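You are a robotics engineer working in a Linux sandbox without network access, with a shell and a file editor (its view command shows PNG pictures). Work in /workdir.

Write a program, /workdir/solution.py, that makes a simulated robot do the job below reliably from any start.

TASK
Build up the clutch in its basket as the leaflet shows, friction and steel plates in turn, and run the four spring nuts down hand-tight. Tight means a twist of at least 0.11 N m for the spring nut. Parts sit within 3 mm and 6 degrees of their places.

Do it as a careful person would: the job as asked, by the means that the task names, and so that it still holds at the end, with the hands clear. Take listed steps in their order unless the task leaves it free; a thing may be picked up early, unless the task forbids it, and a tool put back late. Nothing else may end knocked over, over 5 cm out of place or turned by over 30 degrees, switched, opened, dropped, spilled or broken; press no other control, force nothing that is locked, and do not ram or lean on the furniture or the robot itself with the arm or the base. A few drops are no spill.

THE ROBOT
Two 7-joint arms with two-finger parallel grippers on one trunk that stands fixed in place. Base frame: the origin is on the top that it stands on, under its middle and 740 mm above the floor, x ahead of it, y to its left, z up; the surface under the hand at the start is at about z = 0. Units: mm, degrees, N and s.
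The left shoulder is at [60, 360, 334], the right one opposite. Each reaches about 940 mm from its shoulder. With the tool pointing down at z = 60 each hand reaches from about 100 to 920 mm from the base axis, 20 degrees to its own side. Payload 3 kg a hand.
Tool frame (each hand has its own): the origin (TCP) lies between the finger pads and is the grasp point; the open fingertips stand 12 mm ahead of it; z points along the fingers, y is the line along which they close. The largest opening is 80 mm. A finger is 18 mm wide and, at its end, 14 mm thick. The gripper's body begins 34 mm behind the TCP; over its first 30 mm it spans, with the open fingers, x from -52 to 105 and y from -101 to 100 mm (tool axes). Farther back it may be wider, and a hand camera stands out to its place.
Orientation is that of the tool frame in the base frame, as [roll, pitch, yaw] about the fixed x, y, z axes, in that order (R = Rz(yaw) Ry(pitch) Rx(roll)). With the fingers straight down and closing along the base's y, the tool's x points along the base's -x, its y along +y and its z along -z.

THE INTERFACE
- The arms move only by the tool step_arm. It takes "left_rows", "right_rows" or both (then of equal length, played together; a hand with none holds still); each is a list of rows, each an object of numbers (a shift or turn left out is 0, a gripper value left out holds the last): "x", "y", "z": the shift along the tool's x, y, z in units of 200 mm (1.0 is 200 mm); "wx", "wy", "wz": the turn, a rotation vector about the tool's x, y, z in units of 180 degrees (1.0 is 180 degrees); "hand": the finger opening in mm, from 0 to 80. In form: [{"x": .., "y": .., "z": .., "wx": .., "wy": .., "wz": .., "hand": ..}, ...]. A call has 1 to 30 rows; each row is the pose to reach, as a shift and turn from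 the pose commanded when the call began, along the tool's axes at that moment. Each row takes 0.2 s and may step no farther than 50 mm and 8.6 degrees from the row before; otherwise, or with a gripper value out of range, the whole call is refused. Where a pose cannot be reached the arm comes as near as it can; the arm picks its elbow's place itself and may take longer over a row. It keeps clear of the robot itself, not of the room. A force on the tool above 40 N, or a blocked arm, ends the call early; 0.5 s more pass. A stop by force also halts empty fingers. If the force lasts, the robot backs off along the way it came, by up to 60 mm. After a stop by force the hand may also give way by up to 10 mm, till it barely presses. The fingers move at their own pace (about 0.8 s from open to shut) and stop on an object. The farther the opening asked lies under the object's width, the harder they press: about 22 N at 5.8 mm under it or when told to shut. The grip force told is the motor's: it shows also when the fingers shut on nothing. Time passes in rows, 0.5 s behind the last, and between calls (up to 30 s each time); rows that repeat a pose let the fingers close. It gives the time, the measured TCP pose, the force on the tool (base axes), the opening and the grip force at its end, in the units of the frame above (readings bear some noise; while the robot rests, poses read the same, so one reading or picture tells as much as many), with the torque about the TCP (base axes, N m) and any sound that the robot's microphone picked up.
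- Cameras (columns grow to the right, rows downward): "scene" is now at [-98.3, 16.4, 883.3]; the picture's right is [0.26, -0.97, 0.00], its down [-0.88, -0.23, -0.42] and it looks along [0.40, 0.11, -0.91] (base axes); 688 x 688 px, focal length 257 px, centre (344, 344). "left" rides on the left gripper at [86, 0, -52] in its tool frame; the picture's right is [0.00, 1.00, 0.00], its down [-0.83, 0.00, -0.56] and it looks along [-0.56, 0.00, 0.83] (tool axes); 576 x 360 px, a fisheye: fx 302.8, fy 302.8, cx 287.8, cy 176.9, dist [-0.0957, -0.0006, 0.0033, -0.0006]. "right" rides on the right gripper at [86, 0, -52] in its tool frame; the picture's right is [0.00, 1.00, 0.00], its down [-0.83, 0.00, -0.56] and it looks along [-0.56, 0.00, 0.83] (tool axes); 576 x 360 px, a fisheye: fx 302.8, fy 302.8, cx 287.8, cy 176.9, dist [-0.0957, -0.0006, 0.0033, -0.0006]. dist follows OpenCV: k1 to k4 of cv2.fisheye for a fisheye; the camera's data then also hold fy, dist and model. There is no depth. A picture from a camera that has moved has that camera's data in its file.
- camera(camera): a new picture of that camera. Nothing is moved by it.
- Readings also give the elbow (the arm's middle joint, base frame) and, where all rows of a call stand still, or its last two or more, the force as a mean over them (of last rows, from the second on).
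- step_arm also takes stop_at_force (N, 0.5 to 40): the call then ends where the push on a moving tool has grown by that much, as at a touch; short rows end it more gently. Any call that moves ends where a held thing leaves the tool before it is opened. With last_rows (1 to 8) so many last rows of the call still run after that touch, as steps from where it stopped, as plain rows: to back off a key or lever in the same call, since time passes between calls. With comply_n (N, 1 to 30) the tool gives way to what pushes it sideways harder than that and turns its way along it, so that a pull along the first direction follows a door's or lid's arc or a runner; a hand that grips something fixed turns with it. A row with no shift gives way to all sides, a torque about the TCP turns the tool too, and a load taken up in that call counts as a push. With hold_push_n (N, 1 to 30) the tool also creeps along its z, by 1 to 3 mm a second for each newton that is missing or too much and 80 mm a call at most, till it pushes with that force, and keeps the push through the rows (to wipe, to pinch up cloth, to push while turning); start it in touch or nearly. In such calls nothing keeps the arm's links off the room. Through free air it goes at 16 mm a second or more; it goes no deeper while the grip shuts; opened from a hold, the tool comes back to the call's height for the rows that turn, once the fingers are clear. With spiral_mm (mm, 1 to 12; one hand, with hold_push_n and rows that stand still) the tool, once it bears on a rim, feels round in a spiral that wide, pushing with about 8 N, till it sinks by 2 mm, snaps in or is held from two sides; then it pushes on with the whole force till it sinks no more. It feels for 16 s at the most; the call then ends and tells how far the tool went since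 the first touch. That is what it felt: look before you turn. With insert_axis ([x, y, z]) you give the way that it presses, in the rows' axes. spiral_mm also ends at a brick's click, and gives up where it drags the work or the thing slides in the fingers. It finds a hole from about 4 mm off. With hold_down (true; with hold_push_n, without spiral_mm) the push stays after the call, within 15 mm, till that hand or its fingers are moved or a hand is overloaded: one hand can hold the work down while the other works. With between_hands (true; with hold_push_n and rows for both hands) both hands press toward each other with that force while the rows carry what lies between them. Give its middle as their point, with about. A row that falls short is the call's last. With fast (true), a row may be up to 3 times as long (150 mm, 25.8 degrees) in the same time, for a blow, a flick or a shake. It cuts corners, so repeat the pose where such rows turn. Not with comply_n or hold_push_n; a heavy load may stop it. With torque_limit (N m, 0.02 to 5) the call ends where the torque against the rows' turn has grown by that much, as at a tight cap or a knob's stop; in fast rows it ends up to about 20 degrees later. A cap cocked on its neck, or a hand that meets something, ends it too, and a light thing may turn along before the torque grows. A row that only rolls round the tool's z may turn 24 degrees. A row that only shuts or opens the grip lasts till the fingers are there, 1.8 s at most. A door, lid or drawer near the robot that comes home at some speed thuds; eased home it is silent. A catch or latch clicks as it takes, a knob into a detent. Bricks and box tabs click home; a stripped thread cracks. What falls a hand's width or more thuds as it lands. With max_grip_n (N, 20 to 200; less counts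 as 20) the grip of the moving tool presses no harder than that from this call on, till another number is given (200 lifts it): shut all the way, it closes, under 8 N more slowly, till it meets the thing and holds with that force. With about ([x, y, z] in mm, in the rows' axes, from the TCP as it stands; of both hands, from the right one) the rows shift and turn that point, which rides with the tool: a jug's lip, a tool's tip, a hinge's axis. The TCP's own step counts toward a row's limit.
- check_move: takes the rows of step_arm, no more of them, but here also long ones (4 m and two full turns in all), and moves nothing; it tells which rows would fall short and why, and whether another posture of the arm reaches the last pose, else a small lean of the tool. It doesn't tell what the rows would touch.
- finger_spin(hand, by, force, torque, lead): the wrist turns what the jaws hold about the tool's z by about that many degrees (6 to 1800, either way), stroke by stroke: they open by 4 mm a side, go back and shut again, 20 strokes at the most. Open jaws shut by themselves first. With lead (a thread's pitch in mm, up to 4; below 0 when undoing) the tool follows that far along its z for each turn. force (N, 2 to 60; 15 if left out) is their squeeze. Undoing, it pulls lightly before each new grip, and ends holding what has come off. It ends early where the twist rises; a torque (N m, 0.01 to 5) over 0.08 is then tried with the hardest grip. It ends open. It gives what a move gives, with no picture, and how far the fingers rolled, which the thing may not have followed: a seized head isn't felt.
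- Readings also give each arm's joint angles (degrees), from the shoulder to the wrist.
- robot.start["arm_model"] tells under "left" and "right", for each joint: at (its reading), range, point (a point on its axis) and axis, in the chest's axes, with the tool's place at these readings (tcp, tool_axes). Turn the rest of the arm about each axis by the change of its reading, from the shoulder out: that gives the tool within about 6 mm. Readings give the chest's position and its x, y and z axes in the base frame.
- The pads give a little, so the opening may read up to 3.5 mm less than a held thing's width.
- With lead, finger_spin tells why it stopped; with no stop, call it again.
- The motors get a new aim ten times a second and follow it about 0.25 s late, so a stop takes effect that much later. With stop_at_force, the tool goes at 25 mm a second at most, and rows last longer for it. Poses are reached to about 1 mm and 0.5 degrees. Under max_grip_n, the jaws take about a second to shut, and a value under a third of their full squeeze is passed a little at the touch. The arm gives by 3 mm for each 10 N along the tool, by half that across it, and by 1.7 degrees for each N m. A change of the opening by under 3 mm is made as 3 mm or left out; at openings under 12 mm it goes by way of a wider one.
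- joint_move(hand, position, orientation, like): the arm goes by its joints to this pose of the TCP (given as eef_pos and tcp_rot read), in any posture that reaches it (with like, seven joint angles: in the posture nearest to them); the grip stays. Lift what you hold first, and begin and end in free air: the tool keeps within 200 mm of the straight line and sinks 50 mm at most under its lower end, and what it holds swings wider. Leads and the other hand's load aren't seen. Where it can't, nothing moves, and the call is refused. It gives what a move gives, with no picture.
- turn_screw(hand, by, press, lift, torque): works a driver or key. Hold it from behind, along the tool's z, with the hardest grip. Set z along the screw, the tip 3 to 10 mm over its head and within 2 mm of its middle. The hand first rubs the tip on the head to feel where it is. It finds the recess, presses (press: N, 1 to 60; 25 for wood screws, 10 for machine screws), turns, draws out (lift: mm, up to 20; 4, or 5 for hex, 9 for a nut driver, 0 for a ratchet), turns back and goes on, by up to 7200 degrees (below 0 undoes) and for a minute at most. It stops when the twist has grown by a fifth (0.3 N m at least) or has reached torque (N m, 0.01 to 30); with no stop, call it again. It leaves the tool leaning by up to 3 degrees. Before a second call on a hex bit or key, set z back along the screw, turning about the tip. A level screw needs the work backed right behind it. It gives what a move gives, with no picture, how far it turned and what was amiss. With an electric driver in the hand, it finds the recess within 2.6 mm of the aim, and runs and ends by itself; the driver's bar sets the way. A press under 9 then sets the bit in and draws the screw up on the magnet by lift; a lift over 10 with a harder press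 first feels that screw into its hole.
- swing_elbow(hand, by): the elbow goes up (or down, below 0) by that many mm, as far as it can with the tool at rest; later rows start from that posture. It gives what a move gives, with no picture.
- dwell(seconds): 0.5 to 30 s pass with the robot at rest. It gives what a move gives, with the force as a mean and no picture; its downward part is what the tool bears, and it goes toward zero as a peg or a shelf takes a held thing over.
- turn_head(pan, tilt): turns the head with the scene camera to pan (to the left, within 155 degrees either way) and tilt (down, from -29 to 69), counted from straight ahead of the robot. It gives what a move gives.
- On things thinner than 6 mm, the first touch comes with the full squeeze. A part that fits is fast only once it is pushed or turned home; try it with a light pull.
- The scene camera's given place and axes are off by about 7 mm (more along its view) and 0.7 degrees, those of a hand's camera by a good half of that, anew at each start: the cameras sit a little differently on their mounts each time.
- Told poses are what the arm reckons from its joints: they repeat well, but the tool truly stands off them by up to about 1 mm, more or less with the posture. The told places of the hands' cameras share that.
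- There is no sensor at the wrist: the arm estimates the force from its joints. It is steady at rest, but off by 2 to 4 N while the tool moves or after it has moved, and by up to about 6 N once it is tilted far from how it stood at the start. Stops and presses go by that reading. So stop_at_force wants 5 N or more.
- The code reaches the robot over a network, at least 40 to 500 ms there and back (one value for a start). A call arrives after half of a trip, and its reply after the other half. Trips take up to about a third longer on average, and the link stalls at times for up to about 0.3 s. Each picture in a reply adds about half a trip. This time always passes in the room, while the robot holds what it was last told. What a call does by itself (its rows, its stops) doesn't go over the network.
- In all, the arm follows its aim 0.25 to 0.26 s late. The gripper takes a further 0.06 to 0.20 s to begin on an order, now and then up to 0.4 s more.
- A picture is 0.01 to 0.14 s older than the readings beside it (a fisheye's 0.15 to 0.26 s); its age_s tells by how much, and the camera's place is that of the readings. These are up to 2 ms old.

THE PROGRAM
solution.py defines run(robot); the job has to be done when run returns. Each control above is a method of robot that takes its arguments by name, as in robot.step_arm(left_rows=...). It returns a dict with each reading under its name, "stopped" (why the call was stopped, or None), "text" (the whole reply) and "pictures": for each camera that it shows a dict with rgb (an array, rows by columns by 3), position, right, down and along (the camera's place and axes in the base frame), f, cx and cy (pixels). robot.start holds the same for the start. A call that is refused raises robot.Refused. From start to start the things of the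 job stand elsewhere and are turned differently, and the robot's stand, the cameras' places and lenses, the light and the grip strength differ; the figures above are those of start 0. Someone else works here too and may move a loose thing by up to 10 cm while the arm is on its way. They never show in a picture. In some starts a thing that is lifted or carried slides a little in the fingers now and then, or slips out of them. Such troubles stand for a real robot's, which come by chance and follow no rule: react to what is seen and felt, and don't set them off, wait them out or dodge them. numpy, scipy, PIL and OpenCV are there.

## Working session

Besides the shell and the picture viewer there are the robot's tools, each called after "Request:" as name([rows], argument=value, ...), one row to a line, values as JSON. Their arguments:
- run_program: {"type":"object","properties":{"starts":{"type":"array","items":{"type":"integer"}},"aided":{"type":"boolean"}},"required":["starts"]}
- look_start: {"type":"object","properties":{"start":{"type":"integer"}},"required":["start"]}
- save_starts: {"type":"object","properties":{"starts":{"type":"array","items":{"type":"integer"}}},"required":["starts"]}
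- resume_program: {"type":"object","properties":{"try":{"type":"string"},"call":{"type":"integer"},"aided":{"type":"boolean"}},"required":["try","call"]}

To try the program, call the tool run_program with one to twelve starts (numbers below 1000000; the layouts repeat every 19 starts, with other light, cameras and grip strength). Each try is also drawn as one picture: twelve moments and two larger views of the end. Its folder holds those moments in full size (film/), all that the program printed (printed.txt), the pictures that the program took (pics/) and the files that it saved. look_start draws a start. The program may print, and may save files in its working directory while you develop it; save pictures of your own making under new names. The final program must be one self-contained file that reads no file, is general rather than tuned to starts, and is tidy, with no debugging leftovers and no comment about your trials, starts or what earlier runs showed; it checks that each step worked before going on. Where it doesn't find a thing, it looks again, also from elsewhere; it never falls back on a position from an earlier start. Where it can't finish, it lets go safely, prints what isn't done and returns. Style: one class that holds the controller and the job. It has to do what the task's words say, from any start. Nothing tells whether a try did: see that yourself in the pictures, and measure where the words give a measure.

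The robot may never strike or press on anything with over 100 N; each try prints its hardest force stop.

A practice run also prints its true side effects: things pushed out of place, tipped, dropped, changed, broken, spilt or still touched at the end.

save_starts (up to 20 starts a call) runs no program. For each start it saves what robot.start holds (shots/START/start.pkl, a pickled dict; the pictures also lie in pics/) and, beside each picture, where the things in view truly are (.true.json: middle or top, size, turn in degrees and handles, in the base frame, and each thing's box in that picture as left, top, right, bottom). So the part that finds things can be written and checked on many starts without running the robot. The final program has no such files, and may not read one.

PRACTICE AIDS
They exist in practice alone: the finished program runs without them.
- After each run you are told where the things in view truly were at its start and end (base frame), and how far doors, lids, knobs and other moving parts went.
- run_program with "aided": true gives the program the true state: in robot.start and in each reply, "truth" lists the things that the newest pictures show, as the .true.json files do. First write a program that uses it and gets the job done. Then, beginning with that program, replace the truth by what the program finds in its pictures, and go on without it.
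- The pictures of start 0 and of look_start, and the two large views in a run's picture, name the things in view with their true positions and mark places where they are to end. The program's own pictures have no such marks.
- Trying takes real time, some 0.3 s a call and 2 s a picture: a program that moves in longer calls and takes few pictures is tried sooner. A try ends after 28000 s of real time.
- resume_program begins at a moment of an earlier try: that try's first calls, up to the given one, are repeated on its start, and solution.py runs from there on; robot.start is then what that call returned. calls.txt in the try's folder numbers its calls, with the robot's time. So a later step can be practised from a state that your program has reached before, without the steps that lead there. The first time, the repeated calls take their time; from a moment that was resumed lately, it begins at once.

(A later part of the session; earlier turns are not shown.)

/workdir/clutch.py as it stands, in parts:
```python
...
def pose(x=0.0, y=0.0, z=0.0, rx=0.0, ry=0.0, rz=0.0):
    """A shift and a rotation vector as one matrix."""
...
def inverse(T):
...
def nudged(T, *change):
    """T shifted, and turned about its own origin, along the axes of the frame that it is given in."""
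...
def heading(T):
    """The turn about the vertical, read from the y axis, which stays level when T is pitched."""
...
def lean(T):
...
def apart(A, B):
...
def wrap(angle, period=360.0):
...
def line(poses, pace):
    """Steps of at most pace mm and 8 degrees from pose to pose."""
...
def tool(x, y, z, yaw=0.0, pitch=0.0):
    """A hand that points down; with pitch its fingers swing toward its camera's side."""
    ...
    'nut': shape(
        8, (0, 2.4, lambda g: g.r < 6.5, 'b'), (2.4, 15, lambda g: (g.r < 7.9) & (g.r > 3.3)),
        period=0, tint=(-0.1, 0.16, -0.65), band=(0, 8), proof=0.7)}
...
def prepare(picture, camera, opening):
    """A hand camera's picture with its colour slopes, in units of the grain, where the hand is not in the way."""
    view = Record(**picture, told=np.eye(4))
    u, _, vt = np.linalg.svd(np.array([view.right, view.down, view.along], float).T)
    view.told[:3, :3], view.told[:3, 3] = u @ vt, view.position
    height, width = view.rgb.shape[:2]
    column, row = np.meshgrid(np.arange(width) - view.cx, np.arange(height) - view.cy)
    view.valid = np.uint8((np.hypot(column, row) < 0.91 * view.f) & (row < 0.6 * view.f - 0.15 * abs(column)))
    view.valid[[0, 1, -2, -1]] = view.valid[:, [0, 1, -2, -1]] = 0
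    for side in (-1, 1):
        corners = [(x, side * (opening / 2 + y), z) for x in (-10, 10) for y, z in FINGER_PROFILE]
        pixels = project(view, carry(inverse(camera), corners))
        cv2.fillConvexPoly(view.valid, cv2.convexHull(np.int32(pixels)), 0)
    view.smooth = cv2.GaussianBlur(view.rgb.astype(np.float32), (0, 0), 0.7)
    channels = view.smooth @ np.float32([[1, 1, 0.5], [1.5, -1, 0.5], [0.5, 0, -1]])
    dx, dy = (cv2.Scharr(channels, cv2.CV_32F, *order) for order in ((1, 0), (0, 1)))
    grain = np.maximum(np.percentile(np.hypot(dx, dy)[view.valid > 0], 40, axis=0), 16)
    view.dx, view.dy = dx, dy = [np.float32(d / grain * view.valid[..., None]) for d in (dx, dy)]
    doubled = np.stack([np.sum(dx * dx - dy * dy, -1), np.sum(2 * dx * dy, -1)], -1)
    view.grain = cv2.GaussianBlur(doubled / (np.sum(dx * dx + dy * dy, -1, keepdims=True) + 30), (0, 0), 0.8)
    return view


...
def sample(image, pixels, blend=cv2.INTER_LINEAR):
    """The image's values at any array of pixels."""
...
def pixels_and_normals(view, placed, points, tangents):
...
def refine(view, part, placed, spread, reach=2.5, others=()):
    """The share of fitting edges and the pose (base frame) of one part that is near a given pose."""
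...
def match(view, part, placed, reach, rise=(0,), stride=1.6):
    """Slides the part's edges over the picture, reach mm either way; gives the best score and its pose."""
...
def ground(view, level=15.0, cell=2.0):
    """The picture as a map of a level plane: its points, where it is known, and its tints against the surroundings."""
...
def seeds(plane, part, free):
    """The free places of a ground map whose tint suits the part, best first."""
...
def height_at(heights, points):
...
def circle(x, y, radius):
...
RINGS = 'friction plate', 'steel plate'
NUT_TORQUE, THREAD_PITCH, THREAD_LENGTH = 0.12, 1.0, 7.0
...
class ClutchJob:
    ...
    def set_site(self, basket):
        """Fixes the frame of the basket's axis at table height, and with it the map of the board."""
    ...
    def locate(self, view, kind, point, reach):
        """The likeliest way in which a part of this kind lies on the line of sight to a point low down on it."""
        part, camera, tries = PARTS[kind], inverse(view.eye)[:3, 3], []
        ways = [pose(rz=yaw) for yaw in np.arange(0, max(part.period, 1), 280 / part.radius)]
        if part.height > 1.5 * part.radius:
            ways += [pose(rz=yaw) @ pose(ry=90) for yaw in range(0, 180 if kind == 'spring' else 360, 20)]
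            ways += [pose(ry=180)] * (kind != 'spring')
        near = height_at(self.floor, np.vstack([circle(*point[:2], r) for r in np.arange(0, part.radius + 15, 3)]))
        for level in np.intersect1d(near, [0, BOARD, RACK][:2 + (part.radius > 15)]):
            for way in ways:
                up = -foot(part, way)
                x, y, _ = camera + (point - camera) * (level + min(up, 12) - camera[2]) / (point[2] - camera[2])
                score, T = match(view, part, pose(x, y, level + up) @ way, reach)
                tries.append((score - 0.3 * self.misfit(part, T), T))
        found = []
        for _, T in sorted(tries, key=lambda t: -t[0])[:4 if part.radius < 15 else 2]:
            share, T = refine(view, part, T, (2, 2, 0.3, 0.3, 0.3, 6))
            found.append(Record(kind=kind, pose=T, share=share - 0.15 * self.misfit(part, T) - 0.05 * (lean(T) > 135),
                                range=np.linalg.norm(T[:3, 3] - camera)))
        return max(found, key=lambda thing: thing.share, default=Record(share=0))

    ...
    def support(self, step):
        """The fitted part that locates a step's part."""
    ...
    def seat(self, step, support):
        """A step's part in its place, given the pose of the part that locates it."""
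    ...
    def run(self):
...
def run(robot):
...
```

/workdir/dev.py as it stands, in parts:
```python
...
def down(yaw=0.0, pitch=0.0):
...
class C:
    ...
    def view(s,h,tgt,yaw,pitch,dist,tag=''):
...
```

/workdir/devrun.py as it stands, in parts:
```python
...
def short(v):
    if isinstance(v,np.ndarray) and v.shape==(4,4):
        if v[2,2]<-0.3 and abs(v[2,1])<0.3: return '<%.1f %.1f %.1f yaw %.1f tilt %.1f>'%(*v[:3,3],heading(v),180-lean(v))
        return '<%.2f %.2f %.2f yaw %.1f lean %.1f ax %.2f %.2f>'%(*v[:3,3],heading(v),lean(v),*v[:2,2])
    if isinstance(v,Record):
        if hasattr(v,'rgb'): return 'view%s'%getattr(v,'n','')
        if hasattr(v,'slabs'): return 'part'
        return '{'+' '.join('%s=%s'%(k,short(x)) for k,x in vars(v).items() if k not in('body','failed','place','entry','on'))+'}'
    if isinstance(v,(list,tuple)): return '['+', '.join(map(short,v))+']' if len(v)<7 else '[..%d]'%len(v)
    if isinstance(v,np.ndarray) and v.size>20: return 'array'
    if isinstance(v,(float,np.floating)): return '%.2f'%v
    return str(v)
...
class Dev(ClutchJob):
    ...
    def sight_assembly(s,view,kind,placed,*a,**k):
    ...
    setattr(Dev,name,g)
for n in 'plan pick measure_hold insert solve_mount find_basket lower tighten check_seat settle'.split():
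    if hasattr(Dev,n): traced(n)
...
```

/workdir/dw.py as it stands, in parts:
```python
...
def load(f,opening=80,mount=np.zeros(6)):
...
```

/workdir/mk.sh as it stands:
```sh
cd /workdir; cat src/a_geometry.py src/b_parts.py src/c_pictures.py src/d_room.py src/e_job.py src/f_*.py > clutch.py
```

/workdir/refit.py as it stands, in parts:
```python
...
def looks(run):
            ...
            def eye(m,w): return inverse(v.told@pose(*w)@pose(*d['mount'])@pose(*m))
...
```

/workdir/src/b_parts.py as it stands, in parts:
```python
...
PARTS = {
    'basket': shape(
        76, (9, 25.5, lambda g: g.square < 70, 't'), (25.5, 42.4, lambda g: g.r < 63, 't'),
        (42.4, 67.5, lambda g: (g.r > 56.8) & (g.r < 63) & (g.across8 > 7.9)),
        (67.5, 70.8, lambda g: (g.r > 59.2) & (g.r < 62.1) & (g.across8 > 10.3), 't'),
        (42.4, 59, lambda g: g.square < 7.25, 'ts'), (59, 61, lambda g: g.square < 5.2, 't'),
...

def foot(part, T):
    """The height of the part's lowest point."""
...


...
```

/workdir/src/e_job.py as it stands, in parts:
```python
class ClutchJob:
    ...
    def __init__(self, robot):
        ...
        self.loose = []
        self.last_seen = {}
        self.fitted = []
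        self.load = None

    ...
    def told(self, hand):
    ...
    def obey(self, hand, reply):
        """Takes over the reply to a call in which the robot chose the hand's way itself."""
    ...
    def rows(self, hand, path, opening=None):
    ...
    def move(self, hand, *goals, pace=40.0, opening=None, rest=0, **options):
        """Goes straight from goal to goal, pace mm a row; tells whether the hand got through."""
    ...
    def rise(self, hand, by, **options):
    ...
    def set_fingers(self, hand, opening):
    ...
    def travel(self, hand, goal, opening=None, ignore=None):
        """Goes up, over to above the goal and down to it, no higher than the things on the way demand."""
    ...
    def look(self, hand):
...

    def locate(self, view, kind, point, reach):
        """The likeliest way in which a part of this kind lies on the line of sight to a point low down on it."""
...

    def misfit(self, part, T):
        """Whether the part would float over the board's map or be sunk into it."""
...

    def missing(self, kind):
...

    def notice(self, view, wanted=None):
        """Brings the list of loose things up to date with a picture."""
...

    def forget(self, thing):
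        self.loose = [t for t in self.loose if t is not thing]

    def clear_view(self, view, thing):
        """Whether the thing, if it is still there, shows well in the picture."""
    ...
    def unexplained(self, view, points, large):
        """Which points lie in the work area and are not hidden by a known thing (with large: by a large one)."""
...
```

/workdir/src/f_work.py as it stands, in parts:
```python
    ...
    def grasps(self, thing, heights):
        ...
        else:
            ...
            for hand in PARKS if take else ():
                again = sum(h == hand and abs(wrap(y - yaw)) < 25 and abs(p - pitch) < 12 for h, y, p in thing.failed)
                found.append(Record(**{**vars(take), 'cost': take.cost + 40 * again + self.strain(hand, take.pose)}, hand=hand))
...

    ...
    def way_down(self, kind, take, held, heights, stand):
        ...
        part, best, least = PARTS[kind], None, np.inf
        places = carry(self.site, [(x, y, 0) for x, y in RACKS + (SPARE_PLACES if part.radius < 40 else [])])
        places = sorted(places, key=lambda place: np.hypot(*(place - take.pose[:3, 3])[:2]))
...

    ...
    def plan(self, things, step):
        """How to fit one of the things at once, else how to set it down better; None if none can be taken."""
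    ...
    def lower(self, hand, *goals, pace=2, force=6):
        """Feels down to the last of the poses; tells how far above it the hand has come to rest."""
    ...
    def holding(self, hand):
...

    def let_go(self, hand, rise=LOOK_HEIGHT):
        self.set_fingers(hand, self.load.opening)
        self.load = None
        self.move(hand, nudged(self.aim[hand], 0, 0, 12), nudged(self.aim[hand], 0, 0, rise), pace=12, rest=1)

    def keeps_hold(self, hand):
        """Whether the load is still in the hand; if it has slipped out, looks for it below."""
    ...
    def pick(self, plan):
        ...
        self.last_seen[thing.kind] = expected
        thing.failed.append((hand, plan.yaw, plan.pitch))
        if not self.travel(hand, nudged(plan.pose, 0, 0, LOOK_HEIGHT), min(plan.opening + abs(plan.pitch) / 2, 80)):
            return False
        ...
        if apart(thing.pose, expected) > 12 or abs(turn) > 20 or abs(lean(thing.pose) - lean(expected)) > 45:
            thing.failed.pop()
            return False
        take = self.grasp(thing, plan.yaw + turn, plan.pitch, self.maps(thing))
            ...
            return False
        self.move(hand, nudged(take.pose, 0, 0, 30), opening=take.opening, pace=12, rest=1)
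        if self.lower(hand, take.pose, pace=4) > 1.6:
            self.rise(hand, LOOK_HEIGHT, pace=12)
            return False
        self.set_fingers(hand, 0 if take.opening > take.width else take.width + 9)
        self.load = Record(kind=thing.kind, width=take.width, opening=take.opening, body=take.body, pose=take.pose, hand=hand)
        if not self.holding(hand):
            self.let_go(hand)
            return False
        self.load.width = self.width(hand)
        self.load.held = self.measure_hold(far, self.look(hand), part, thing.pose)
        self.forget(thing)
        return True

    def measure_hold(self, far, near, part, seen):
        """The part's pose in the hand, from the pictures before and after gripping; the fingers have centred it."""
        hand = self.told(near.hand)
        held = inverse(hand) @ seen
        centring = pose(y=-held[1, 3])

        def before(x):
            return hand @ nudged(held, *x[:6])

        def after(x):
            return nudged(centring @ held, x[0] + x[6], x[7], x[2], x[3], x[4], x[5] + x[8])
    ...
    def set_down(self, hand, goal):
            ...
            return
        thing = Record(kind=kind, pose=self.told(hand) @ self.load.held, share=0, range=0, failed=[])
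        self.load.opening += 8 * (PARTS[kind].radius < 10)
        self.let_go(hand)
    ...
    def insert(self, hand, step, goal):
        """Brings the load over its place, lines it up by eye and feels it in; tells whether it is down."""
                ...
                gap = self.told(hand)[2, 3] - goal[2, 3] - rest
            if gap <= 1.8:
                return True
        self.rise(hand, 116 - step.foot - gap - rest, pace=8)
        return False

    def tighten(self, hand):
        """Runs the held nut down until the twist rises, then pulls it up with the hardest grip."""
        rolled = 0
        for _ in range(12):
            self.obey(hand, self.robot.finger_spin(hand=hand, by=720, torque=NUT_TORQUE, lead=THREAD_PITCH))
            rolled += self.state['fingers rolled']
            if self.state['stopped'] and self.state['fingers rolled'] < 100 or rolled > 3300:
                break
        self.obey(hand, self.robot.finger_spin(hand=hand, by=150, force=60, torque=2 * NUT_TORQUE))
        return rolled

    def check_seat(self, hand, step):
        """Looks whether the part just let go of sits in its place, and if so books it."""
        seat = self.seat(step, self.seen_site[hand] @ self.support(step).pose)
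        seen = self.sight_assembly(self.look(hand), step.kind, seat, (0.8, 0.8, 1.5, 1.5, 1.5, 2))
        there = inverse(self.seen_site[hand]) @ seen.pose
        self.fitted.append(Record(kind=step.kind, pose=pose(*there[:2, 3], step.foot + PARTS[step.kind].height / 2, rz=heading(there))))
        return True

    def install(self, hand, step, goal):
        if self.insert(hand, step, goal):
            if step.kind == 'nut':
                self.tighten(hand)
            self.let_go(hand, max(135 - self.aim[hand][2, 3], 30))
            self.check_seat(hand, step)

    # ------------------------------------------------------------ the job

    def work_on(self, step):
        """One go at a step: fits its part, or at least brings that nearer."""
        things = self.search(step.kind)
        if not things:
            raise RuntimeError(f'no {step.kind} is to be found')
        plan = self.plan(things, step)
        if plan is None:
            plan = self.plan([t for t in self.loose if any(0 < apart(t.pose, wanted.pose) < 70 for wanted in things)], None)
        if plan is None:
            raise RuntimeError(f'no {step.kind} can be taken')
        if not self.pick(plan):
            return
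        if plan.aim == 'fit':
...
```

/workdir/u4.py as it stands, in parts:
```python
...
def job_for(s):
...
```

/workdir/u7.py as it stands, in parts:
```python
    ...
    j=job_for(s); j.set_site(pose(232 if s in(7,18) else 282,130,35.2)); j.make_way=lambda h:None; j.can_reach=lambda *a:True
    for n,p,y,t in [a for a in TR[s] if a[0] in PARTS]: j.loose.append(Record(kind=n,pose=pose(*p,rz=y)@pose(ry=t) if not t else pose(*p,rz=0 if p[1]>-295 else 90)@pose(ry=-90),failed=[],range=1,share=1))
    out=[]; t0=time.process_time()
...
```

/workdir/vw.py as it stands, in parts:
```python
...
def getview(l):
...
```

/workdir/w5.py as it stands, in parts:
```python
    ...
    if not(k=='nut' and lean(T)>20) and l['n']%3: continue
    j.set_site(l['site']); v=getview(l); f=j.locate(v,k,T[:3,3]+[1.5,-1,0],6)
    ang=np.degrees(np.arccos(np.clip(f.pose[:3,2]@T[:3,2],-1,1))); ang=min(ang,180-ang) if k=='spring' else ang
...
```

```bash
cd /workdir; cp clutch.py /tmp/c0.py; cat > /tmp/try.py <<'E'
import sys,subprocess
def variant(name,*subs):
    s=open('/tmp/c0.py').read()
    for a,b in subs:
        assert a in s,a
        s=s.replace(a,b)
    open('/workdir/clutch.py','w').write(s); print('##',name,flush=True); subprocess.run('python w5.py | grep -v bearing',shell=True)
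chroma=("    dx, dy = (cv2.Scharr","    channels[..., 1:] = cv2.GaussianBlur(channels[..., 1:], (0, 0), 1.0)\n    dx, dy = (cv2.Scharr")
floor=("axis=0), 16)","axis=0), 8)")
more=("[:4 if part.radius < 15 else 2]","[:8 if part.radius < 15 else 2]")
hole=("(0, 2.4, lambda g: g.r < 6.5, 'b')","(0, 2.4, lambda g: (g.r < 6.5) & (g.r > 3.3), 'b')")
adapt=("view.smooth = cv2.GaussianBlur(view.rgb.astype(np.float32), (0, 0), 0.7)","noise = np.mean(np.abs(cv2.Laplacian(view.rgb[..., 1], cv2.CV_32F))[view.valid > 0].clip(0, 30)) / np.median(view.rgb[..., 1][view.valid > 0])\n    view.smooth = cv2.GaussianBlur(view.rgb.astype(np.float32), (0, 0), float(np.clip(0.55 + 3 * noise, 0.7, 1.1)))")
variant('chroma',chroma); variant('chroma floor',chroma,floor); variant('more',more); variant('hole',hole); variant('adapt',adapt);variant('all',adapt,chroma,more)
E
python /tmp/try.py; cp /tmp/c0.py clutch.py
```

```text
## chroma
('nut', 'lying', 'far') ok 7/15 share [0.34 0.4  0.45] err 1.04
('nut', 'lying', 'near') ok 9/11 share [0.19 0.24 0.26] err 0.55
('nut', 'up', 'near') ok 14/14 share [0.44 0.6  0.66] err 0.03
('pin', 'up', 'near') ok 4/4 share [0.55 0.56 0.59] err 0.4
('spring', 'lying', 'near') ok 4/4 share [0.38 0.41 0.51] err 0.15
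('spring', 'up', 'near') ok 12/12 share [0.57 0.67 0.7 ] err 0.05
7.700631543000001
## chroma floor
('nut', 'lying', 'far') ok 6/15 share [0.37 0.39 0.46] err 0.94
('nut', 'lying', 'near') ok 9/11 share [0.2  0.25 0.27] err 0.61
('nut', 'up', 'near') ok 14/14 share [0.49 0.62 0.68] err 0.05
('pin', 'up', 'near') ok 4/4 share [0.55 0.56 0.58] err 0.44
('spring', 'lying', 'near') ok 4/4 share [0.4  0.42 0.52] err 0.16
('spring', 'up', 'near') ok 12/12 share [0.54 0.65 0.69] err 0.04
6.407921929
## more
('nut', 'lying', 'far') ok 8/15 share [0.38 0.4  0.45] err 1.02
('nut', 'lying', 'near') ok 9/11 share [0.18 0.23 0.25] err 0.66
('nut', 'up', 'near') ok 14/14 share [0.44 0.62 0.67] err 0.0
('pin', 'up', 'near') ok 4/4 share [0.56 0.57 0.6 ] err 0.39
('spring', 'lying', 'near') ok 4/4 share [0.36 0.41 0.52] err 0.01
('spring', 'up', 'near') ok 12/12 share [0.57 0.7  0.73] err 0.01
7.506615442
## hole
('nut', 'lying', 'far') ok 2/15 share [0.34 0.42 0.45] err 1.09
('nut', 'lying', 'near') ok 6/11 share [0.15 0.2  0.22] err 0.75
('nut', 'up', 'near') ok 14/14 share [0.43 0.62 0.66] err 0.01
('pin', 'up', 'near') ok 4/4 share [0.56 0.57 0.6 ] err 0.39
('spring', 'lying', 'near') ok 4/4 share [0.36 0.41 0.52] err 0.01
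('spring', 'up', 'near') ok 12/12 share [0.57 0.7  0.73] err 0.01
6.651490937
## adapt
('nut', 'lying', 'far') ok 7/15 share [0.34 0.4  0.45] err 1.02
('nut', 'lying', 'near') ok 9/11 share [0.19 0.24 0.26] err 0.55
('nut', 'up', 'near') ok 14/14 share [0.44 0.62 0.67] err 0.01
('pin', 'up', 'near') ok 4/4 share [0.56 0.57 0.59] err 0.4
('spring', 'lying', 'near') ok 4/4 share [0.37 0.41 0.52] err 0.02
('spring', 'up', 'near') ok 12/12 share [0.57 0.7  0.73] err 0.01
6.4551644249999995
## all
('nut', 'lying', 'far') ok 8/15 share [0.36 0.4  0.45] err 1.08
('nut', 'lying', 'near') ok 9/11 share [0.19 0.25 0.26] err 0.65
('nut', 'up', 'near') ok 14/14 share [0.44 0.6  0.66] err 0.03
('pin', 'up', 'near') ok 4/4 share [0.55 0.56 0.59] err 0.4
('spring', 'lying', 'near') ok 4/4 share [0.39 0.41 0.5 ] err 0.14
('spring', 'up', 'near') ok 12/12 share [0.58 0.67 0.7 ] err 0.05
7.792283192
```

```bash
cd /workdir; cat > w6.py <<'E'
from vw import *
from u4 import job_for
D=pickle.load(open('small.pkl','rb')); part=PARTS['nut']
ways=[pose()]+[pose(rz=y)@pose(ry=90) for y in range(0,360,20)]+[pose(ry=180)]
R=np.vstack([circle(0,0,8.1)+[0,0,z] for z in (-3,-1,1,3,5)])
def rib(v,T):
    T=v.eye@T; eye=inverse(T)[:3,3]; P=R[(R[:,:2]@eye[:2])>0.35*8*np.linalg.norm(eye)]
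    if len(P)<5: return 0
    px,n=pixels_and_normals(v,T,P,np.tile([0,0,1.],(len(P),1))); nx,ny=n.T
    return np.sum(sample(v.grain,px)*np.c_[nx*nx-ny*ny,2*nx*ny])/max(len(P),40)
out=[]
for run,l,k,T,d in D:
    if k!='nut' or (lean(T)<20 and l['n']%3): continue
    v=getview(l); r=[]
    for w in ways:
        sc,M=match(v,part,pose(*T[:3,3]+[1,-1,0])@w,6); sh,M=refine(v,part,M,(2,2,.3,.3,.3,6))
        r.append((sc,sh,rib(v,M),np.degrees(np.arccos(np.clip(M[:3,2]@T[:3,2],-1,1)))))
    out.append((run,v.name,d,lean(T)>20,np.array(r)))
pickle.dump(out,open('/tmp/o.pkl','wb'))
for w in ((0,1,0),(1,0,0),(1,1,0),(0,1,.2),(0,1,.5),(1,1,.5),(1,1,1)):
    s=''
    for run,n,d,ly,r in out:
        q=r[:,:3]@w; good=r[:,3]<15; s+=' %3d'%(100*(q[good].max()-q[~good&(r[:,3]>35)].max())) if ly else ''
    print(w,s,'| up',min(100*((r[:,:3]@w)[0]-(r[:,:3]@w)[1:].max()) for _,_,_,ly,r in out if not ly).round())
print(' '*10,*['%3d'%d for _,_,d,ly,_ in out if ly])
E
python w6.py
```

```text
(0, 1, 0)   14   1   0   3  -1   3  15  -1   3   6   5   6   3  12  -5   6   2   8   3   9  -2   7  18   2   6   0 | up 6.0
(1, 0, 0)    3 -14  -7   1   1 -16   0 -25   2 -20   0  -3  -3   1  -7 -19   0   0  -2   1  -5  -7   0   1 -17   3 | up -2.0
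(1, 1, 0)   18  -7  -7   5  -1  -9  15 -26   6 -10   5   2   0  13 -12 -11   5   7   1  11  -8   2  18   5  -8   8 | up 5.0
(0, 1, 0.2)   14   2   0   4  -1   4  16   2   3  10   5  10   9  15  -3  12   2  13   9  14  -5  21  18   2  11   1 | up 5.0
(0, 1, 0.5)   16   2   1   5   0   4  17   2   3   9   5  15  14  15  -9  11   3  17  16  14 -17  22  18   2  10   3 | up 5.0
(1, 1, 0.5)   20  10  -5   6   0   0  17   0   5   6   5  13  14  18  -9   7   5  20  17  17 -18  23  21   5   8   8 | up 7.0
(1, 1, 1)   22  10  -4   8   0   2  18   0   5   4   5  15  14  19 -25   6   6  20  20  17 -41  24  21   6   6   8 | up 6.0
           185 267 157 139 250 172 202 260 134 274 134 207 208 211 226 274 132 208 207 211 243 186 191 136 274 134
```

```bash
cd /workdir; cat > w7.py <<'E'
from vw import *
from u4 import job_for
import copy
j=job_for(0); res={}
for run in sys.argv[1:]:
    LL=looks(run)
    for l,m in zip(LL,LL[1:]+LL[-1:]):
        if l['site'] is None or l['load'] or (len(m['fitted'])==len(l['fitted']) and m is not l): continue
        v=getview(l); h=l['hand']
        for neg in (0,1,2):
            j.set_site(l['site']); j.seen_site={h:l['site']}; j.fitted=copy.deepcopy(m['fitted'] if neg==1 else l['fitted'])
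            if len(j.fitted)>len(STEPS) or neg==1 and m is l: continue
            step=STEPS[len(j.fitted)-1]; seat=j.seat(step,j.seen_site[h]@j.support(step).pose)
            if neg==2: seat=nudged(seat,0,0,-4)
            s=j.sight_assembly(v,step.kind,seat,(0.8,0.8,1.5,1.5,1.5,2))
            res.setdefault((step.kind,neg),[]).append((s.share,s.pose[2,3]-seat[2,3],apart(s.pose,seat),lean(s.pose)))
for k in PARTS:
    for neg in (0,1,2):
        if (k,neg) in res:
            r=np.array(res[k,neg]); print('%-15s'%k,['there','absent','4 high'][neg],len(r),'share',np.percentile(r[:,0],[0,50,100]),'dz',np.percentile(r[:,1],[0,100]).round(1),'off %.1f lean %.1f'%(r[:,2].max(),r[:,3].max()))
E
python w7.py 024_start0 024_start3 024_start7 024_start11
```

```text
hub             there 4 share [0.33 0.36 0.37] dz [0.1 0.3] off 0.7 lean 0.3
hub             absent 4 share [0.07 0.08 0.09] dz [-1.2  3. ] off 2.3 lean 3.4
hub             4 high 4 share [0.33 0.36 0.37] dz [4.1 4.3] off 0.7 lean 0.3
pressure plate  there 4 share [0.43 0.46 0.56] dz [-0.9 -0.2] off 0.8 lean 0.6
pressure plate  absent 4 share [0.23 0.26 0.43] dz [-4.2 -0.4] off 0.9 lean 4.9
pressure plate  4 high 4 share [0.44 0.46 0.56] dz [3.1 3.8] off 0.8 lean 0.5
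friction plate  there 12 share [0.44 0.54 0.61] dz [-0.1  1. ] off 0.9 lean 0.6
friction plate  absent 12 share [0.15 0.39 0.53] dz [-4.5 -1.9] off 1.3 lean 2.8
friction plate  4 high 12 share [0.44 0.54 0.61] dz [3.8 4.9] off 0.8 lean 0.5
steel plate     there 8 share [0.37 0.44 0.47] dz [-0.1  0.5] off 0.8 lean 1.3
steel plate     absent 8 share [0.35 0.45 0.5 ] dz [-1.8 -1.2] off 1.4 lean 1.7
steel plate     4 high 8 share [0.35 0.42 0.47] dz [-0.6  4.3] off 1.3 lean 3.2
lifter          there 4 share [0.   0.47 0.5 ] dz [0.  0.4] off 0.8 lean 0.3
lifter          absent 4 share [0.1  0.11 0.12] dz [-4.2  1.2] off 2.5 lean 4.8
lifter          4 high 4 share [0.   0.48 0.5 ] dz [0.  4.3] off 0.9 lean 0.4
washer          there 4 share [0.53 0.69 0.74] dz [-1.  -0.7] off 0.9 lean 2.4
washer          4 high 4 share [0.   0.58 0.73] dz [0.  2.8] off 1.1 lean 2.4
bearing         there 1 share [0.38 0.38 0.38] dz [-0.2 -0.2] off 0.2 lean 1.9
bearing         absent 1 share [0.15 0.15 0.15] dz [1.3 1.3] off 0.5 lean 3.3
bearing         4 high 1 share [0.38 0.38 0.38] dz [3.4 3.4] off 0.6 lean 1.9
spring          there 16 share [0.52 0.7  0.77] dz [-1.2  0.5] off 1.2 lean 1.8
spring          absent 16 share [0.09 0.14 0.22] dz [-0.9  3.4] off 3.6 lean 3.3
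spring          4 high 16 share [0.52 0.7  0.77] dz [2.6 4.2] off 1.0 lean 1.7
pin             there 1 share [0.6 0.6 0.6] dz [0.4 0.4] off 0.4 lean 0.6
pin             absent 1 share [0.17 0.17 0.17] dz [0.4 0.4] off 0.5 lean 0.3
pin             4 high 1 share [0.61 0.61 0.61] dz [4.1 4.1] off 0.7 lean 0.6
nut             there 12 share [0.   0.48 0.58] dz [-0.8  0.9] off 1.0 lean 1.7
nut             absent 12 share [0.   0.09 0.28] dz [-1.7  2.2] off 2.4 lean 4.0
nut             4 high 12 share [0.   0.47 0.58] dz [0.  4.4] off 1.1 lean 1.6
```

```bash
cd /workdir; python - <<'E'
def sub(p,*pairs):
    s=open(p).read()
    for a,b in zip(pairs[::2],pairs[1::2]):
        if isinstance(a,tuple):
            i=s.index(a[0]); k=s.index(a[1],i); s=s[:i]+b+s[k:]
        else:
            assert s.count(a)==1,(s.count(a),a)
            s=s.replace(a,b)
    open(p,'w').write(s)
open('ed.py','w').write('''def sub(p,*pairs):
    p='/workdir/'+p; s=open(p).read()
    for a,b in zip(pairs[::2],pairs[1::2]):
        if isinstance(a,tuple):
            i=s.index(a[0]); k=s.index(a[1],i); s=s[:i]+b+s[k:]
        else:
            assert s.count(a)==1,(s.count(a),a)
            s=s.replace(a,b)
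    open(p,'w').write(s)
''')
sub('src/b_parts.py',
"def foot(part, T):",
'''def ways(kind):
    """The turns in which a part may rest on a level top: upright and, if it is slim, lying or upside down."""
    part = PARTS[kind]
    found = [pose(rz=yaw) for yaw in np.arange(0, max(part.period, 1), 280 / part.radius)]
    if part.height > 1.5 * part.radius:
        found += [pose(rz=yaw) @ pose(ry=90) for yaw in range(0, 180 if kind == 'spring' else 360, 20)]
        found += [pose(ry=180)] * (kind != 'spring')
    return found


def foot(part, T):''')
sub('src/e_job.py',
"        self.last_seen = {}\n","        self.last_seen = {}\n        self.misses = []\n",
("    def locate(self","    def misfit"),
'''    def locate(self, view, kind, point, reach, votes=None):
        """The likeliest way in which a part of this kind lies on the line of sight to a point low down on it.

        One picture can mislead about a slim part: the votes of earlier ones for each of its ways count, too.
        """
        part, camera, tries = PARTS[kind], inverse(view.eye)[:3, 3], []
        near = height_at(self.floor, np.vstack([circle(*point[:2], r) for r in np.arange(0, part.radius + 15, 3)]))
        for level in np.intersect1d(near, [0, BOARD, RACK][:2 + (part.radius > 15)]):
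            for index, way in enumerate(ways(kind)):
                up = -foot(part, way)
                x, y, _ = camera + (point - camera) * (level + min(up, 12) - camera[2]) / (point[2] - camera[2])
                score, T = match(view, part, pose(x, y, level + up) @ way, reach)
                tries.append((score - 0.3 * self.misfit(part, T), index, T))
        count = 2 if part.radius > 15 else 4 if votes is None else len(ways(kind))
        shares, poses = np.zeros(len(ways(kind))), {}
        for _, index, T in sorted(tries, key=lambda t: -t[0])[:count]:
            share, T = refine(view, part, T, (2, 2, 0.3, 0.3, 0.3, 6))
            share -= 0.15 * self.misfit(part, T) + 0.05 * (lean(T) > 135)
            if share > shares[index]:
                shares[index], poses[index] = share, T
        if not poses:
            return Record(share=0)
        votes = shares + (0 if votes is None or part.radius > 15 else 0.6 * votes)
        best = max(poses, key=lambda index: votes[index])
        return Record(kind=kind, pose=poses[best], share=shares[best], votes=votes,
                      range=np.linalg.norm(poses[best][:3, 3] - camera))

''',
("    def notice(self","    def forget"),
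'''    def recheck(self, view, thing):
        """Finds a known thing anew in a picture, or else strikes it off the list."""
        point = thing.pose[:3, 3] - [0, 0, max(PARTS[thing.kind].height / 2 - 12, 0)]
        found = self.locate(view, thing.kind, point, 6, thing.votes)
        if found.share > (0.16 if lean(thing.pose) > 45 else 0.24):
            vars(thing).update(vars(found))
        else:
            self.forget(thing)

    def notice(self, view, wanted=None):
        """Brings the list of loose things up to date with a picture."""
        camera = inverse(view.eye)[:3, 3]
        for thing in list(self.loose):
            distance = np.linalg.norm(thing.pose[:3, 3] - camera)
            if thing is wanted or distance < 0.75 * thing.range and self.clear_view(view, thing):
                self.recheck(view, thing)
        for large in (True, False):
            kinds = {s.kind for s in STEPS[len(self.fitted) - 1:] if (PARTS[s.kind].radius > 15) == large}
            if any(self.missing(kind) > 0 for kind in kinds):
                self.discover(view, [kind for kind in PARTS if kind in kinds], large)

    def discover(self, view, kinds, large):
        """Lists things of these kinds that a picture shows beside the known ones; a blot goes to its best match."""
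        plane, offers = ground(view), []
        free = self.unexplained(view, plane.points, large)
        for kind in kinds:
            for point, likeness in list(zip(*seeds(plane, PARTS[kind], free)))[:7]:
                if np.mean(plane.known[np.linalg.norm(plane.points - point, axis=-1) < PARTS[kind].radius + 3]) > 0.85:
                    found = self.locate(view, kind, point, 8)
                    if found.share > 0.25 and found.share + likeness > PARTS[kind].proof:
                        offers.append((found.share + likeness, found))
        for _, found in sorted(offers, key=lambda offer: -offer[0]):
            radius = PARTS[found.kind].radius
            close = [t for t in self.loose if apart(t.pose, found.pose) < max(radius, PARTS[t.kind].radius) + 4]
            if all(PARTS[t.kind].radius < radius - 10 for t in close):
                self.loose = [t for t in self.loose if not any(t is c for c in close)] + [found]
                found.votes *= 0
                self.recheck(view, found)

''')
sub('src/f_work.py',
"again = sum(h == hand and abs(wrap(y - yaw)) < 25 and abs(p - pitch) < 12 for h, y, p in thing.failed)",
"again = sum(miss.hand == hand and apart(miss.pose, take.pose) < 15 and abs(wrap(miss.yaw - yaw)) < 25\n                            and abs(miss.pitch - pitch) < 12 for miss in self.misses)",
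"RACKS + (SPARE_PLACES if part.radius < 40 else [])","(SPARE_PLACES if part.radius < 40 else RACKS)",
("    def let_go(","    def keeps_hold"),
'''    def let_go(self, hand, rise=LOOK_HEIGHT):
        self.set_fingers(hand, self.load.opening)
        self.load = None
        self.move(hand, nudged(self.aim[hand], 0, 0, 12), nudged(self.aim[hand], 0, 0, rise), pace=12, rest=1)

''',
"        thing.failed.append((hand, plan.yaw, plan.pitch))\n","        self.misses.append(plan)\n",
"            thing.failed.pop()\n","            self.misses.pop()\n",
("        self.move(hand, nudged(take.pose, 0, 0, 30), opening","    def measure_hold"),
'''        self.move(hand, nudged(take.pose, 0, 0, 30), opening=take.opening, pace=12, rest=1)
        if not self.grip(hand, thing, take, far):
            self.forget(thing)
            self.notice(self.look(hand))
            return False
        self.misses.pop()
        self.forget(thing)
        return True

    def grip(self, hand, thing, take, far):
        """Goes down round a thing and grips it; if that fails, goes up again empty."""
        if self.lower(hand, take.pose, pace=4) > 1.6:
            self.rise(hand, LOOK_HEIGHT, pace=12, rest=1)
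            return False
        self.set_fingers(hand, 0 if take.opening > take.width else take.width + 9)
        self.load = Record(kind=thing.kind, width=take.width, opening=take.opening, pose=take.pose, hand=hand)
        if not self.holding(hand):
            self.let_go(hand)
            return False
        self.load.width = self.width(hand)
        self.load.held = self.measure_hold(far, self.look(hand), PARTS[thing.kind], thing.pose)
        return True

''',
"        thing = Record(kind=kind, pose=self.told(hand) @ self.load.held, share=0, range=0, failed=[])\n",
"        thing = Record(kind=kind, pose=self.told(hand) @ self.load.held, share=0, range=0)\n        thing.votes = np.array([0.15 * (way[:3, 2] @ thing.pose[:3, 2] > 0.9) for way in ways(kind)])\n",
"            if gap <= 1.8:\n                return True\n",
"            if gap <= 1.8:\n                if rest and step.kind != 'nut':\n                    self.rise(hand, 1.3)\n                return True\n",
("    def tighten(","    # ------------------------------------------------------------ the job"),
'''    def tighten(self, hand):
        """Runs the nut down till it resists twice, then pulls it up with the hardest grip; tells whether it resisted."""
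        for _ in range(8):
            self.obey(hand, self.robot.finger_spin(hand=hand, by=720, torque=NUT_TORQUE, lead=THREAD_PITCH))
            if self.state['stopped'] and self.state['fingers rolled'] < 100:
                self.obey(hand, self.robot.finger_spin(hand=hand, by=150, force=60, torque=2 * NUT_TORQUE))
                return True
        return False

    def sits(self, view, step):
        """Whether the picture shows the step's part in its place; if so, books it as fitted."""
        seat = self.seat(step, self.seen_site[view.hand] @ self.support(step).pose)
        seen = self.sight_assembly(view, step.kind, seat, (0.8, 0.8, 1.5, 1.5, 1.5, 2))
        there, seat = inverse(self.seen_site[view.hand]) @ seen.pose, self.seat(step, self.support(step).pose)
        high, least = there[2, 3] - seat[2, 3], -1.1 if PARTS[step.kind].radius > 55 else -2
        if seen.share < 0.27 or apart(there, seat) > 2.5 or lean(there) > 4.5 or not least < high < 1.8:
            return False
        self.fitted.append(Record(kind=step.kind, pose=pose(*there[:2, 3], seat[2, 3], rz=heading(there))))
        return True

    def perched(self, view, step):
        """The step's part, if the picture shows it caught above its place."""
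        part, site = PARTS[step.kind], self.seen_site[view.hand]
        seat, heights = self.seat(step, site @ self.support(step).pose), np.arange(2, step.entry + 4 - step.foot, 2)
        tries = sorted((match(view, part, seat @ way, 6, heights) for way in ways(step.kind) if lean(way) < 1),
                       key=lambda found: -found[0])
        others = [(PARTS[t.kind], site @ t.pose) for t in self.fitted]
        share, T = max((refine(view, part, T, (1.5, 1.5, 2, 5, 5, 4), 4, others) for _, T in tries[:3]),
                       key=lambda found: found[0])
        return Record(kind=step.kind, pose=T, share=share) if share > 0.3 and T[2, 3] > seat[2, 3] + 1.5 else None

    def settle(self, hand, step, goal):
        """Lays the open fingertips on a caught plate and twists it to and fro till it drops."""
        top = nudged(goal, 0, 0, step.foot + PARTS[step.kind].height + TIP - goal[2, 3])
        self.move(hand, nudged(top, 0, 0, 30), opening=80, pace=10, rest=1)
        self.lower(hand, top)
        for turn in (12, -24, 12):
            path = line([self.aim[hand], nudged(self.aim[hand], 0, 0, 0, 0, 0, turn)], 1)
            self.obey(hand, self.robot.step_arm(**self.rows(hand, path + path[-1:] * 3), hold_push_n=6))
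        self.move(hand, nudged(top, 0, 0, 30), pace=8)

    def take_again(self, hand, step, goal, thing, view):
        """Grips a part that is caught above its place as it was held before, tilted with it."""
        part, grip = PARTS[step.kind], GRIPS[step.kind]
        level = pose(*thing.pose[:3, 3], rz=heading(thing.pose))
        twist = wrap(heading(level) + grip.turn - heading(goal), part.period) if part.period and grip.turn else 0
        height = level[2, 3] - part.height / 2 + grip.tips + grip.slack / 2 + TIP
        take = Record(pose=thing.pose @ inverse(level) @ tool(*level[:2, 3], height, heading(goal) + twist),
                      width=grip.width, opening=grip.opening)
        self.move(hand, nudged(take.pose, 0, 0, 20), opening=take.opening, pace=10, rest=1)
        return height - TIP > step.ledge and self.grip(hand, thing, take, view)

    def install(self, hand, step, goal):
        """Fits the load and makes sure of it; a part that is caught on the way in, or has slipped, is helped on."""
        for _ in range(4):
            firm = step.kind != 'nut'
            if self.load is not None and self.insert(hand, step, goal):
                firm = firm or self.tighten(hand)
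                self.let_go(hand, 15)
            if self.load is not None:
                return
            for turn in (0, 35, -35):
                self.travel(hand, nudged(goal, 0, 0, max(135 - goal[2, 3], 30), 0, 0, turn))
                view = self.look(hand)
                if firm and self.sits(view, step):
                    return
                self.notice(view)
                thing = self.perched(view, step)
                if thing is not None:
                    break
            else:
                return
            if not self.take_again(hand, step, goal, thing, view) and step.kind in RINGS:
                self.settle(hand, step, goal)

''')
E
grep -n "def install" -A30 src/f_work.py | head -5
```

```text
377:    def install(self, hand, step, goal):
378-        """Fits the load and makes sure of it; a part that is caught on the way in, or has slipped, is helped on."""
379-        for _ in range(4):
380-            firm = step.kind != 'nut'
381-            if self.load is not None and self.insert(hand, step, goal):
```

```bash
cd /workdir; python - <<'E'
from ed import sub
sub('src/f_work.py',
("    def perched(","    def settle("),
'''    def perched(self, view, step):
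        """The step's part, if the picture shows it caught above its place (a nut: anywhere on its stud)."""
        part, site, least = PARTS[step.kind], self.seen_site[view.hand], -2 if step.kind == 'nut' else 1.5
        seat = self.seat(step, site @ self.support(step).pose)
        heights = np.arange(least, step.entry + 4 - step.foot, 2)
        tries = sorted((match(view, part, seat @ way, 6, heights) for way in ways(step.kind) if lean(way) < 1),
                       key=lambda found: -found[0])
        others = [(PARTS[t.kind], site @ t.pose) for t in self.fitted]
        share, T = max((refine(view, part, T, (1.5, 1.5, 2, 5, 5, 4), 4, others) for _, T in tries[:3]),
                       key=lambda found: found[0])
        high = T[2, 3] - seat[2, 3]
        return Record(kind=step.kind, pose=T, share=share, high=high) if share > 0.3 and high > least else None

''',
("    def install(","    # ------------------------------------------------------------ the job"),
'''    def install(self, hand, step, goal):
        """Fits the load and makes sure of it; a part that is caught on the way in, or has slipped, is helped on."""
        on_thread = False
        for _ in range(4):
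            firm = step.kind != 'nut'
            if self.load is not None and (on_thread or self.insert(hand, step, goal)):
                firm = firm or self.tighten(hand)
                self.let_go(hand, max(135 - self.aim[hand][2, 3], 30))
            if self.load is not None:
                return
            for height, turn in ((135, 0), (150, 35), (150, -35)):
                self.travel(hand, nudged(goal, 0, 0, max(height - goal[2, 3], 30), 0, 0, turn))
                view = self.look(hand)
                if firm and self.sits(view, step):
                    return
                self.notice(view)
                thing = self.perched(view, step)
                if thing is not None:
                    break
            else:
                return
            on_thread = step.kind == 'nut' and thing.high < THREAD_LENGTH + 1.5
            if not self.take_again(hand, step, goal, thing, view) and step.kind in RINGS:
                self.settle(hand, step, goal)
        raise RuntimeError(f'the {step.kind} will not go into its place')

''')
sub('devrun.py',"tighten check_seat settle","tighten sits perched take_again settle",
"if k not in('body','failed','place','entry','on')","if k not in('body','votes','place','entry','on')")
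sub('u7.py',"failed=[],","votes=0,")
sub('w5.py',"[1.5,-1,0],6)","[1.5,-1,0],6,0)")
E
sh mk.sh; python w5.py 1; python u7.py | sed -n '1p;8p;12p'; python u4.py 7 11 17 6
```

```text
024_start7 447r nut d158 ang 176 e 3.5 share 0.37
024_start11 306l nut d251 ang 174 e 0.8 share 0.45
024_start11 417r bearing d150 ang 0 e 8.8 share 0.03
024_start11 446r nut d260 ang 90 e 4.5 share 0.38
024_start11 459r bearing d151 ang 0 e 9.4 share 0.03
024_start11 526l nut d226 ang 176 e 1.5 share 0.41
024_start11 567r nut d244 ang 180 e 3.4 share 0.40
024_start11 567r bearing d134 ang 0 e 8.1 share 0.07
('bearing', 'up', 'near') ok 2/5 share [0.03 0.03 0.07] err 8.11
('nut', 'lying', 'far') ok 11/15 share [0.38 0.43 0.47] err 0.87
('nut', 'lying', 'near') ok 10/11 share [0.18 0.23 0.25] err 0.66
('nut', 'up', 'near') ok 14/14 share [0.44 0.62 0.67] err 0.0
('pin', 'up', 'near') ok 4/4 share [0.56 0.57 0.6 ] err 0.39
('spring', 'lying', 'near') ok 4/4 share [0.36 0.41 0.52] err 0.01
('spring', 'up', 'near') ok 12/12 share [0.57 0.7  0.73] err 0.01
13.911449172000001
0 2.0 fric:lf/0 pres:lf/0 spri:lf/0 spri:lf/0 spri:rs/47 nut:rs/18 bear:lf/0
7 2.5 fric:ls/0 pres:ls/30 spri:rs/18 spri:rs/18 spri:ls/0 spri:lf/0 nut:ls/0
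11 1.6 fric:lf/0 pres:ls/30 spri:lf/0 spri:lf/0 spri:rs/47 spri:rs/47 nut:ll/0 bear:lf/0
7 basket [231.91 131.78  44.68  -0.27  -0.44  -0.05] 0.4
right True 0.19 left True 0.46 10.0 s
   friction plate  [410.34 450.26  17.35] lean 0 axis [-0. -0.] share 0.46 range 261 err 0.8 -0.0
{}
11 basket [284.09 125.16  29.4   -0.47  -0.21   0.05] 0.4
right True 0.34 left True 0.52 12.4 s
   lifter          [258.39  -4.69  13.27] lean 0 axis [-0. -0.] share 0.49 range 244 err 1.8 -0.4
   spring          [ 179.84 -174.06    8.84] lean 90 axis [ 1.   -0.01] share 0.52 range 306 err 1.3 
   spring          [ 213.41 -314.17    8.86] lean 90 axis [-0.02  1.  ] share 0.45 range 298 err 1.0 
   nut             [ 303.14 -306.82    7.94] lean 90 axis [ 0.03 -1.  ] share 0.48 range 274 err 0.9 
   bearing         [ 350.74 -128.85   13.28] lean 0 axis [ 0. -0.] share 0.42 range 332 err 2.0 
   washer          [337.86   5.94  17.38] lean 0 axis [-0.  0.] share 0.44 range 208 err 2.4 
   friction plate  [460.01 289.45  17.15] lean 0 axis [0. 0.] share 0.41 range 243 err 1.0 -0.1
   friction plate  [459.65 449.07  17.61] lean 0 axis [-0. -0.] share 0.42 range 296 err 1.1 0.0
   friction plate  [458.78 128.93  17.8 ] lean 0 axis [-0.01 -0.  ] share 0.50 range 314 err 1.6 -0.2
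{}
17 basket [281.26 133.58  41.54  -0.43  -0.25  -0.42] 0.4
right True 0.30 left True 0.39 10.4 s
   lifter          [259.96  -6.64  13.16] lean 0 axis [-0. -0.] share 0.48 range 230 err 1.8 -0.2
   spring          [ 291.25 -312.04    8.82] lean 90 axis [-0.05  1.  ] share 0.46 range 262 err 1.1 
   spring          [ 223.73 -310.98    8.87] lean 90 axis [0.02 1.  ] share 0.39 range 279 err 1.0 
   bearing         [ 373.57 -135.78   13.33] lean 0 axis [0. 0.] share 0.46 range 272 err 1.2 
   nut             [ 180.93 -150.44    7.94] lean 90 axis [-1.    0.01] share 0.56 range 304 err 56.9 
   pin             [ 363.67 -229.86   17.96] lean 0 axis [ 0. -0.] share 0.28 range 244 err 0.9 
   hub             [282.05 293.13  38.68] lean 0 axis [-0.   -0.01] share 0.48 range 218 err 1.9 0.0
   friction plate  [460.21 289.72  17.22] lean 0 axis [-0.  0.] share 0.48 range 250 err 0.9 0.1
   friction plate  [459.6  449.46  17.66] lean 0 axis [-0. -0.] share 0.44 range 299 err 0.7 0.1
{}
6 basket [283.   128.59  32.28  -0.01   0.14   0.02] 0.5
right True 0.34 left True 0.33 13.4 s
   nut             [181.65 -88.36   7.97] lean 90 axis [-1.    0.06] share 0.49 range 331 err 0.7 
   pin             [ 342.19 -172.7    17.  ] lean 90 axis [-0.92  0.39] share 0.39 range 331 err 5.7 
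   bearing         [358.55 -69.22  13.28] lean 0 axis [ 0. -0.] share 0.41 range 330 err 1.5 
   washer          [337.41   5.83  17.12] lean 0 axis [-0. -0.] share 0.44 range 200 err 2.9 
   friction plate  [458.83 290.33  17.35] lean 0 axis [-0.  0.] share 0.42 range 231 err 1.4 0.1
   hub             [230.19 310.52  37.65] lean 0 axis [ 0.01 -0.  ] share 0.50 range 299 err 3.4 -0.2
   friction plate  [458.35 450.18  17.95] lean 0 axis [-0.   -0.01] share 0.40 range 286 err 1.7 -0.1
{}
```

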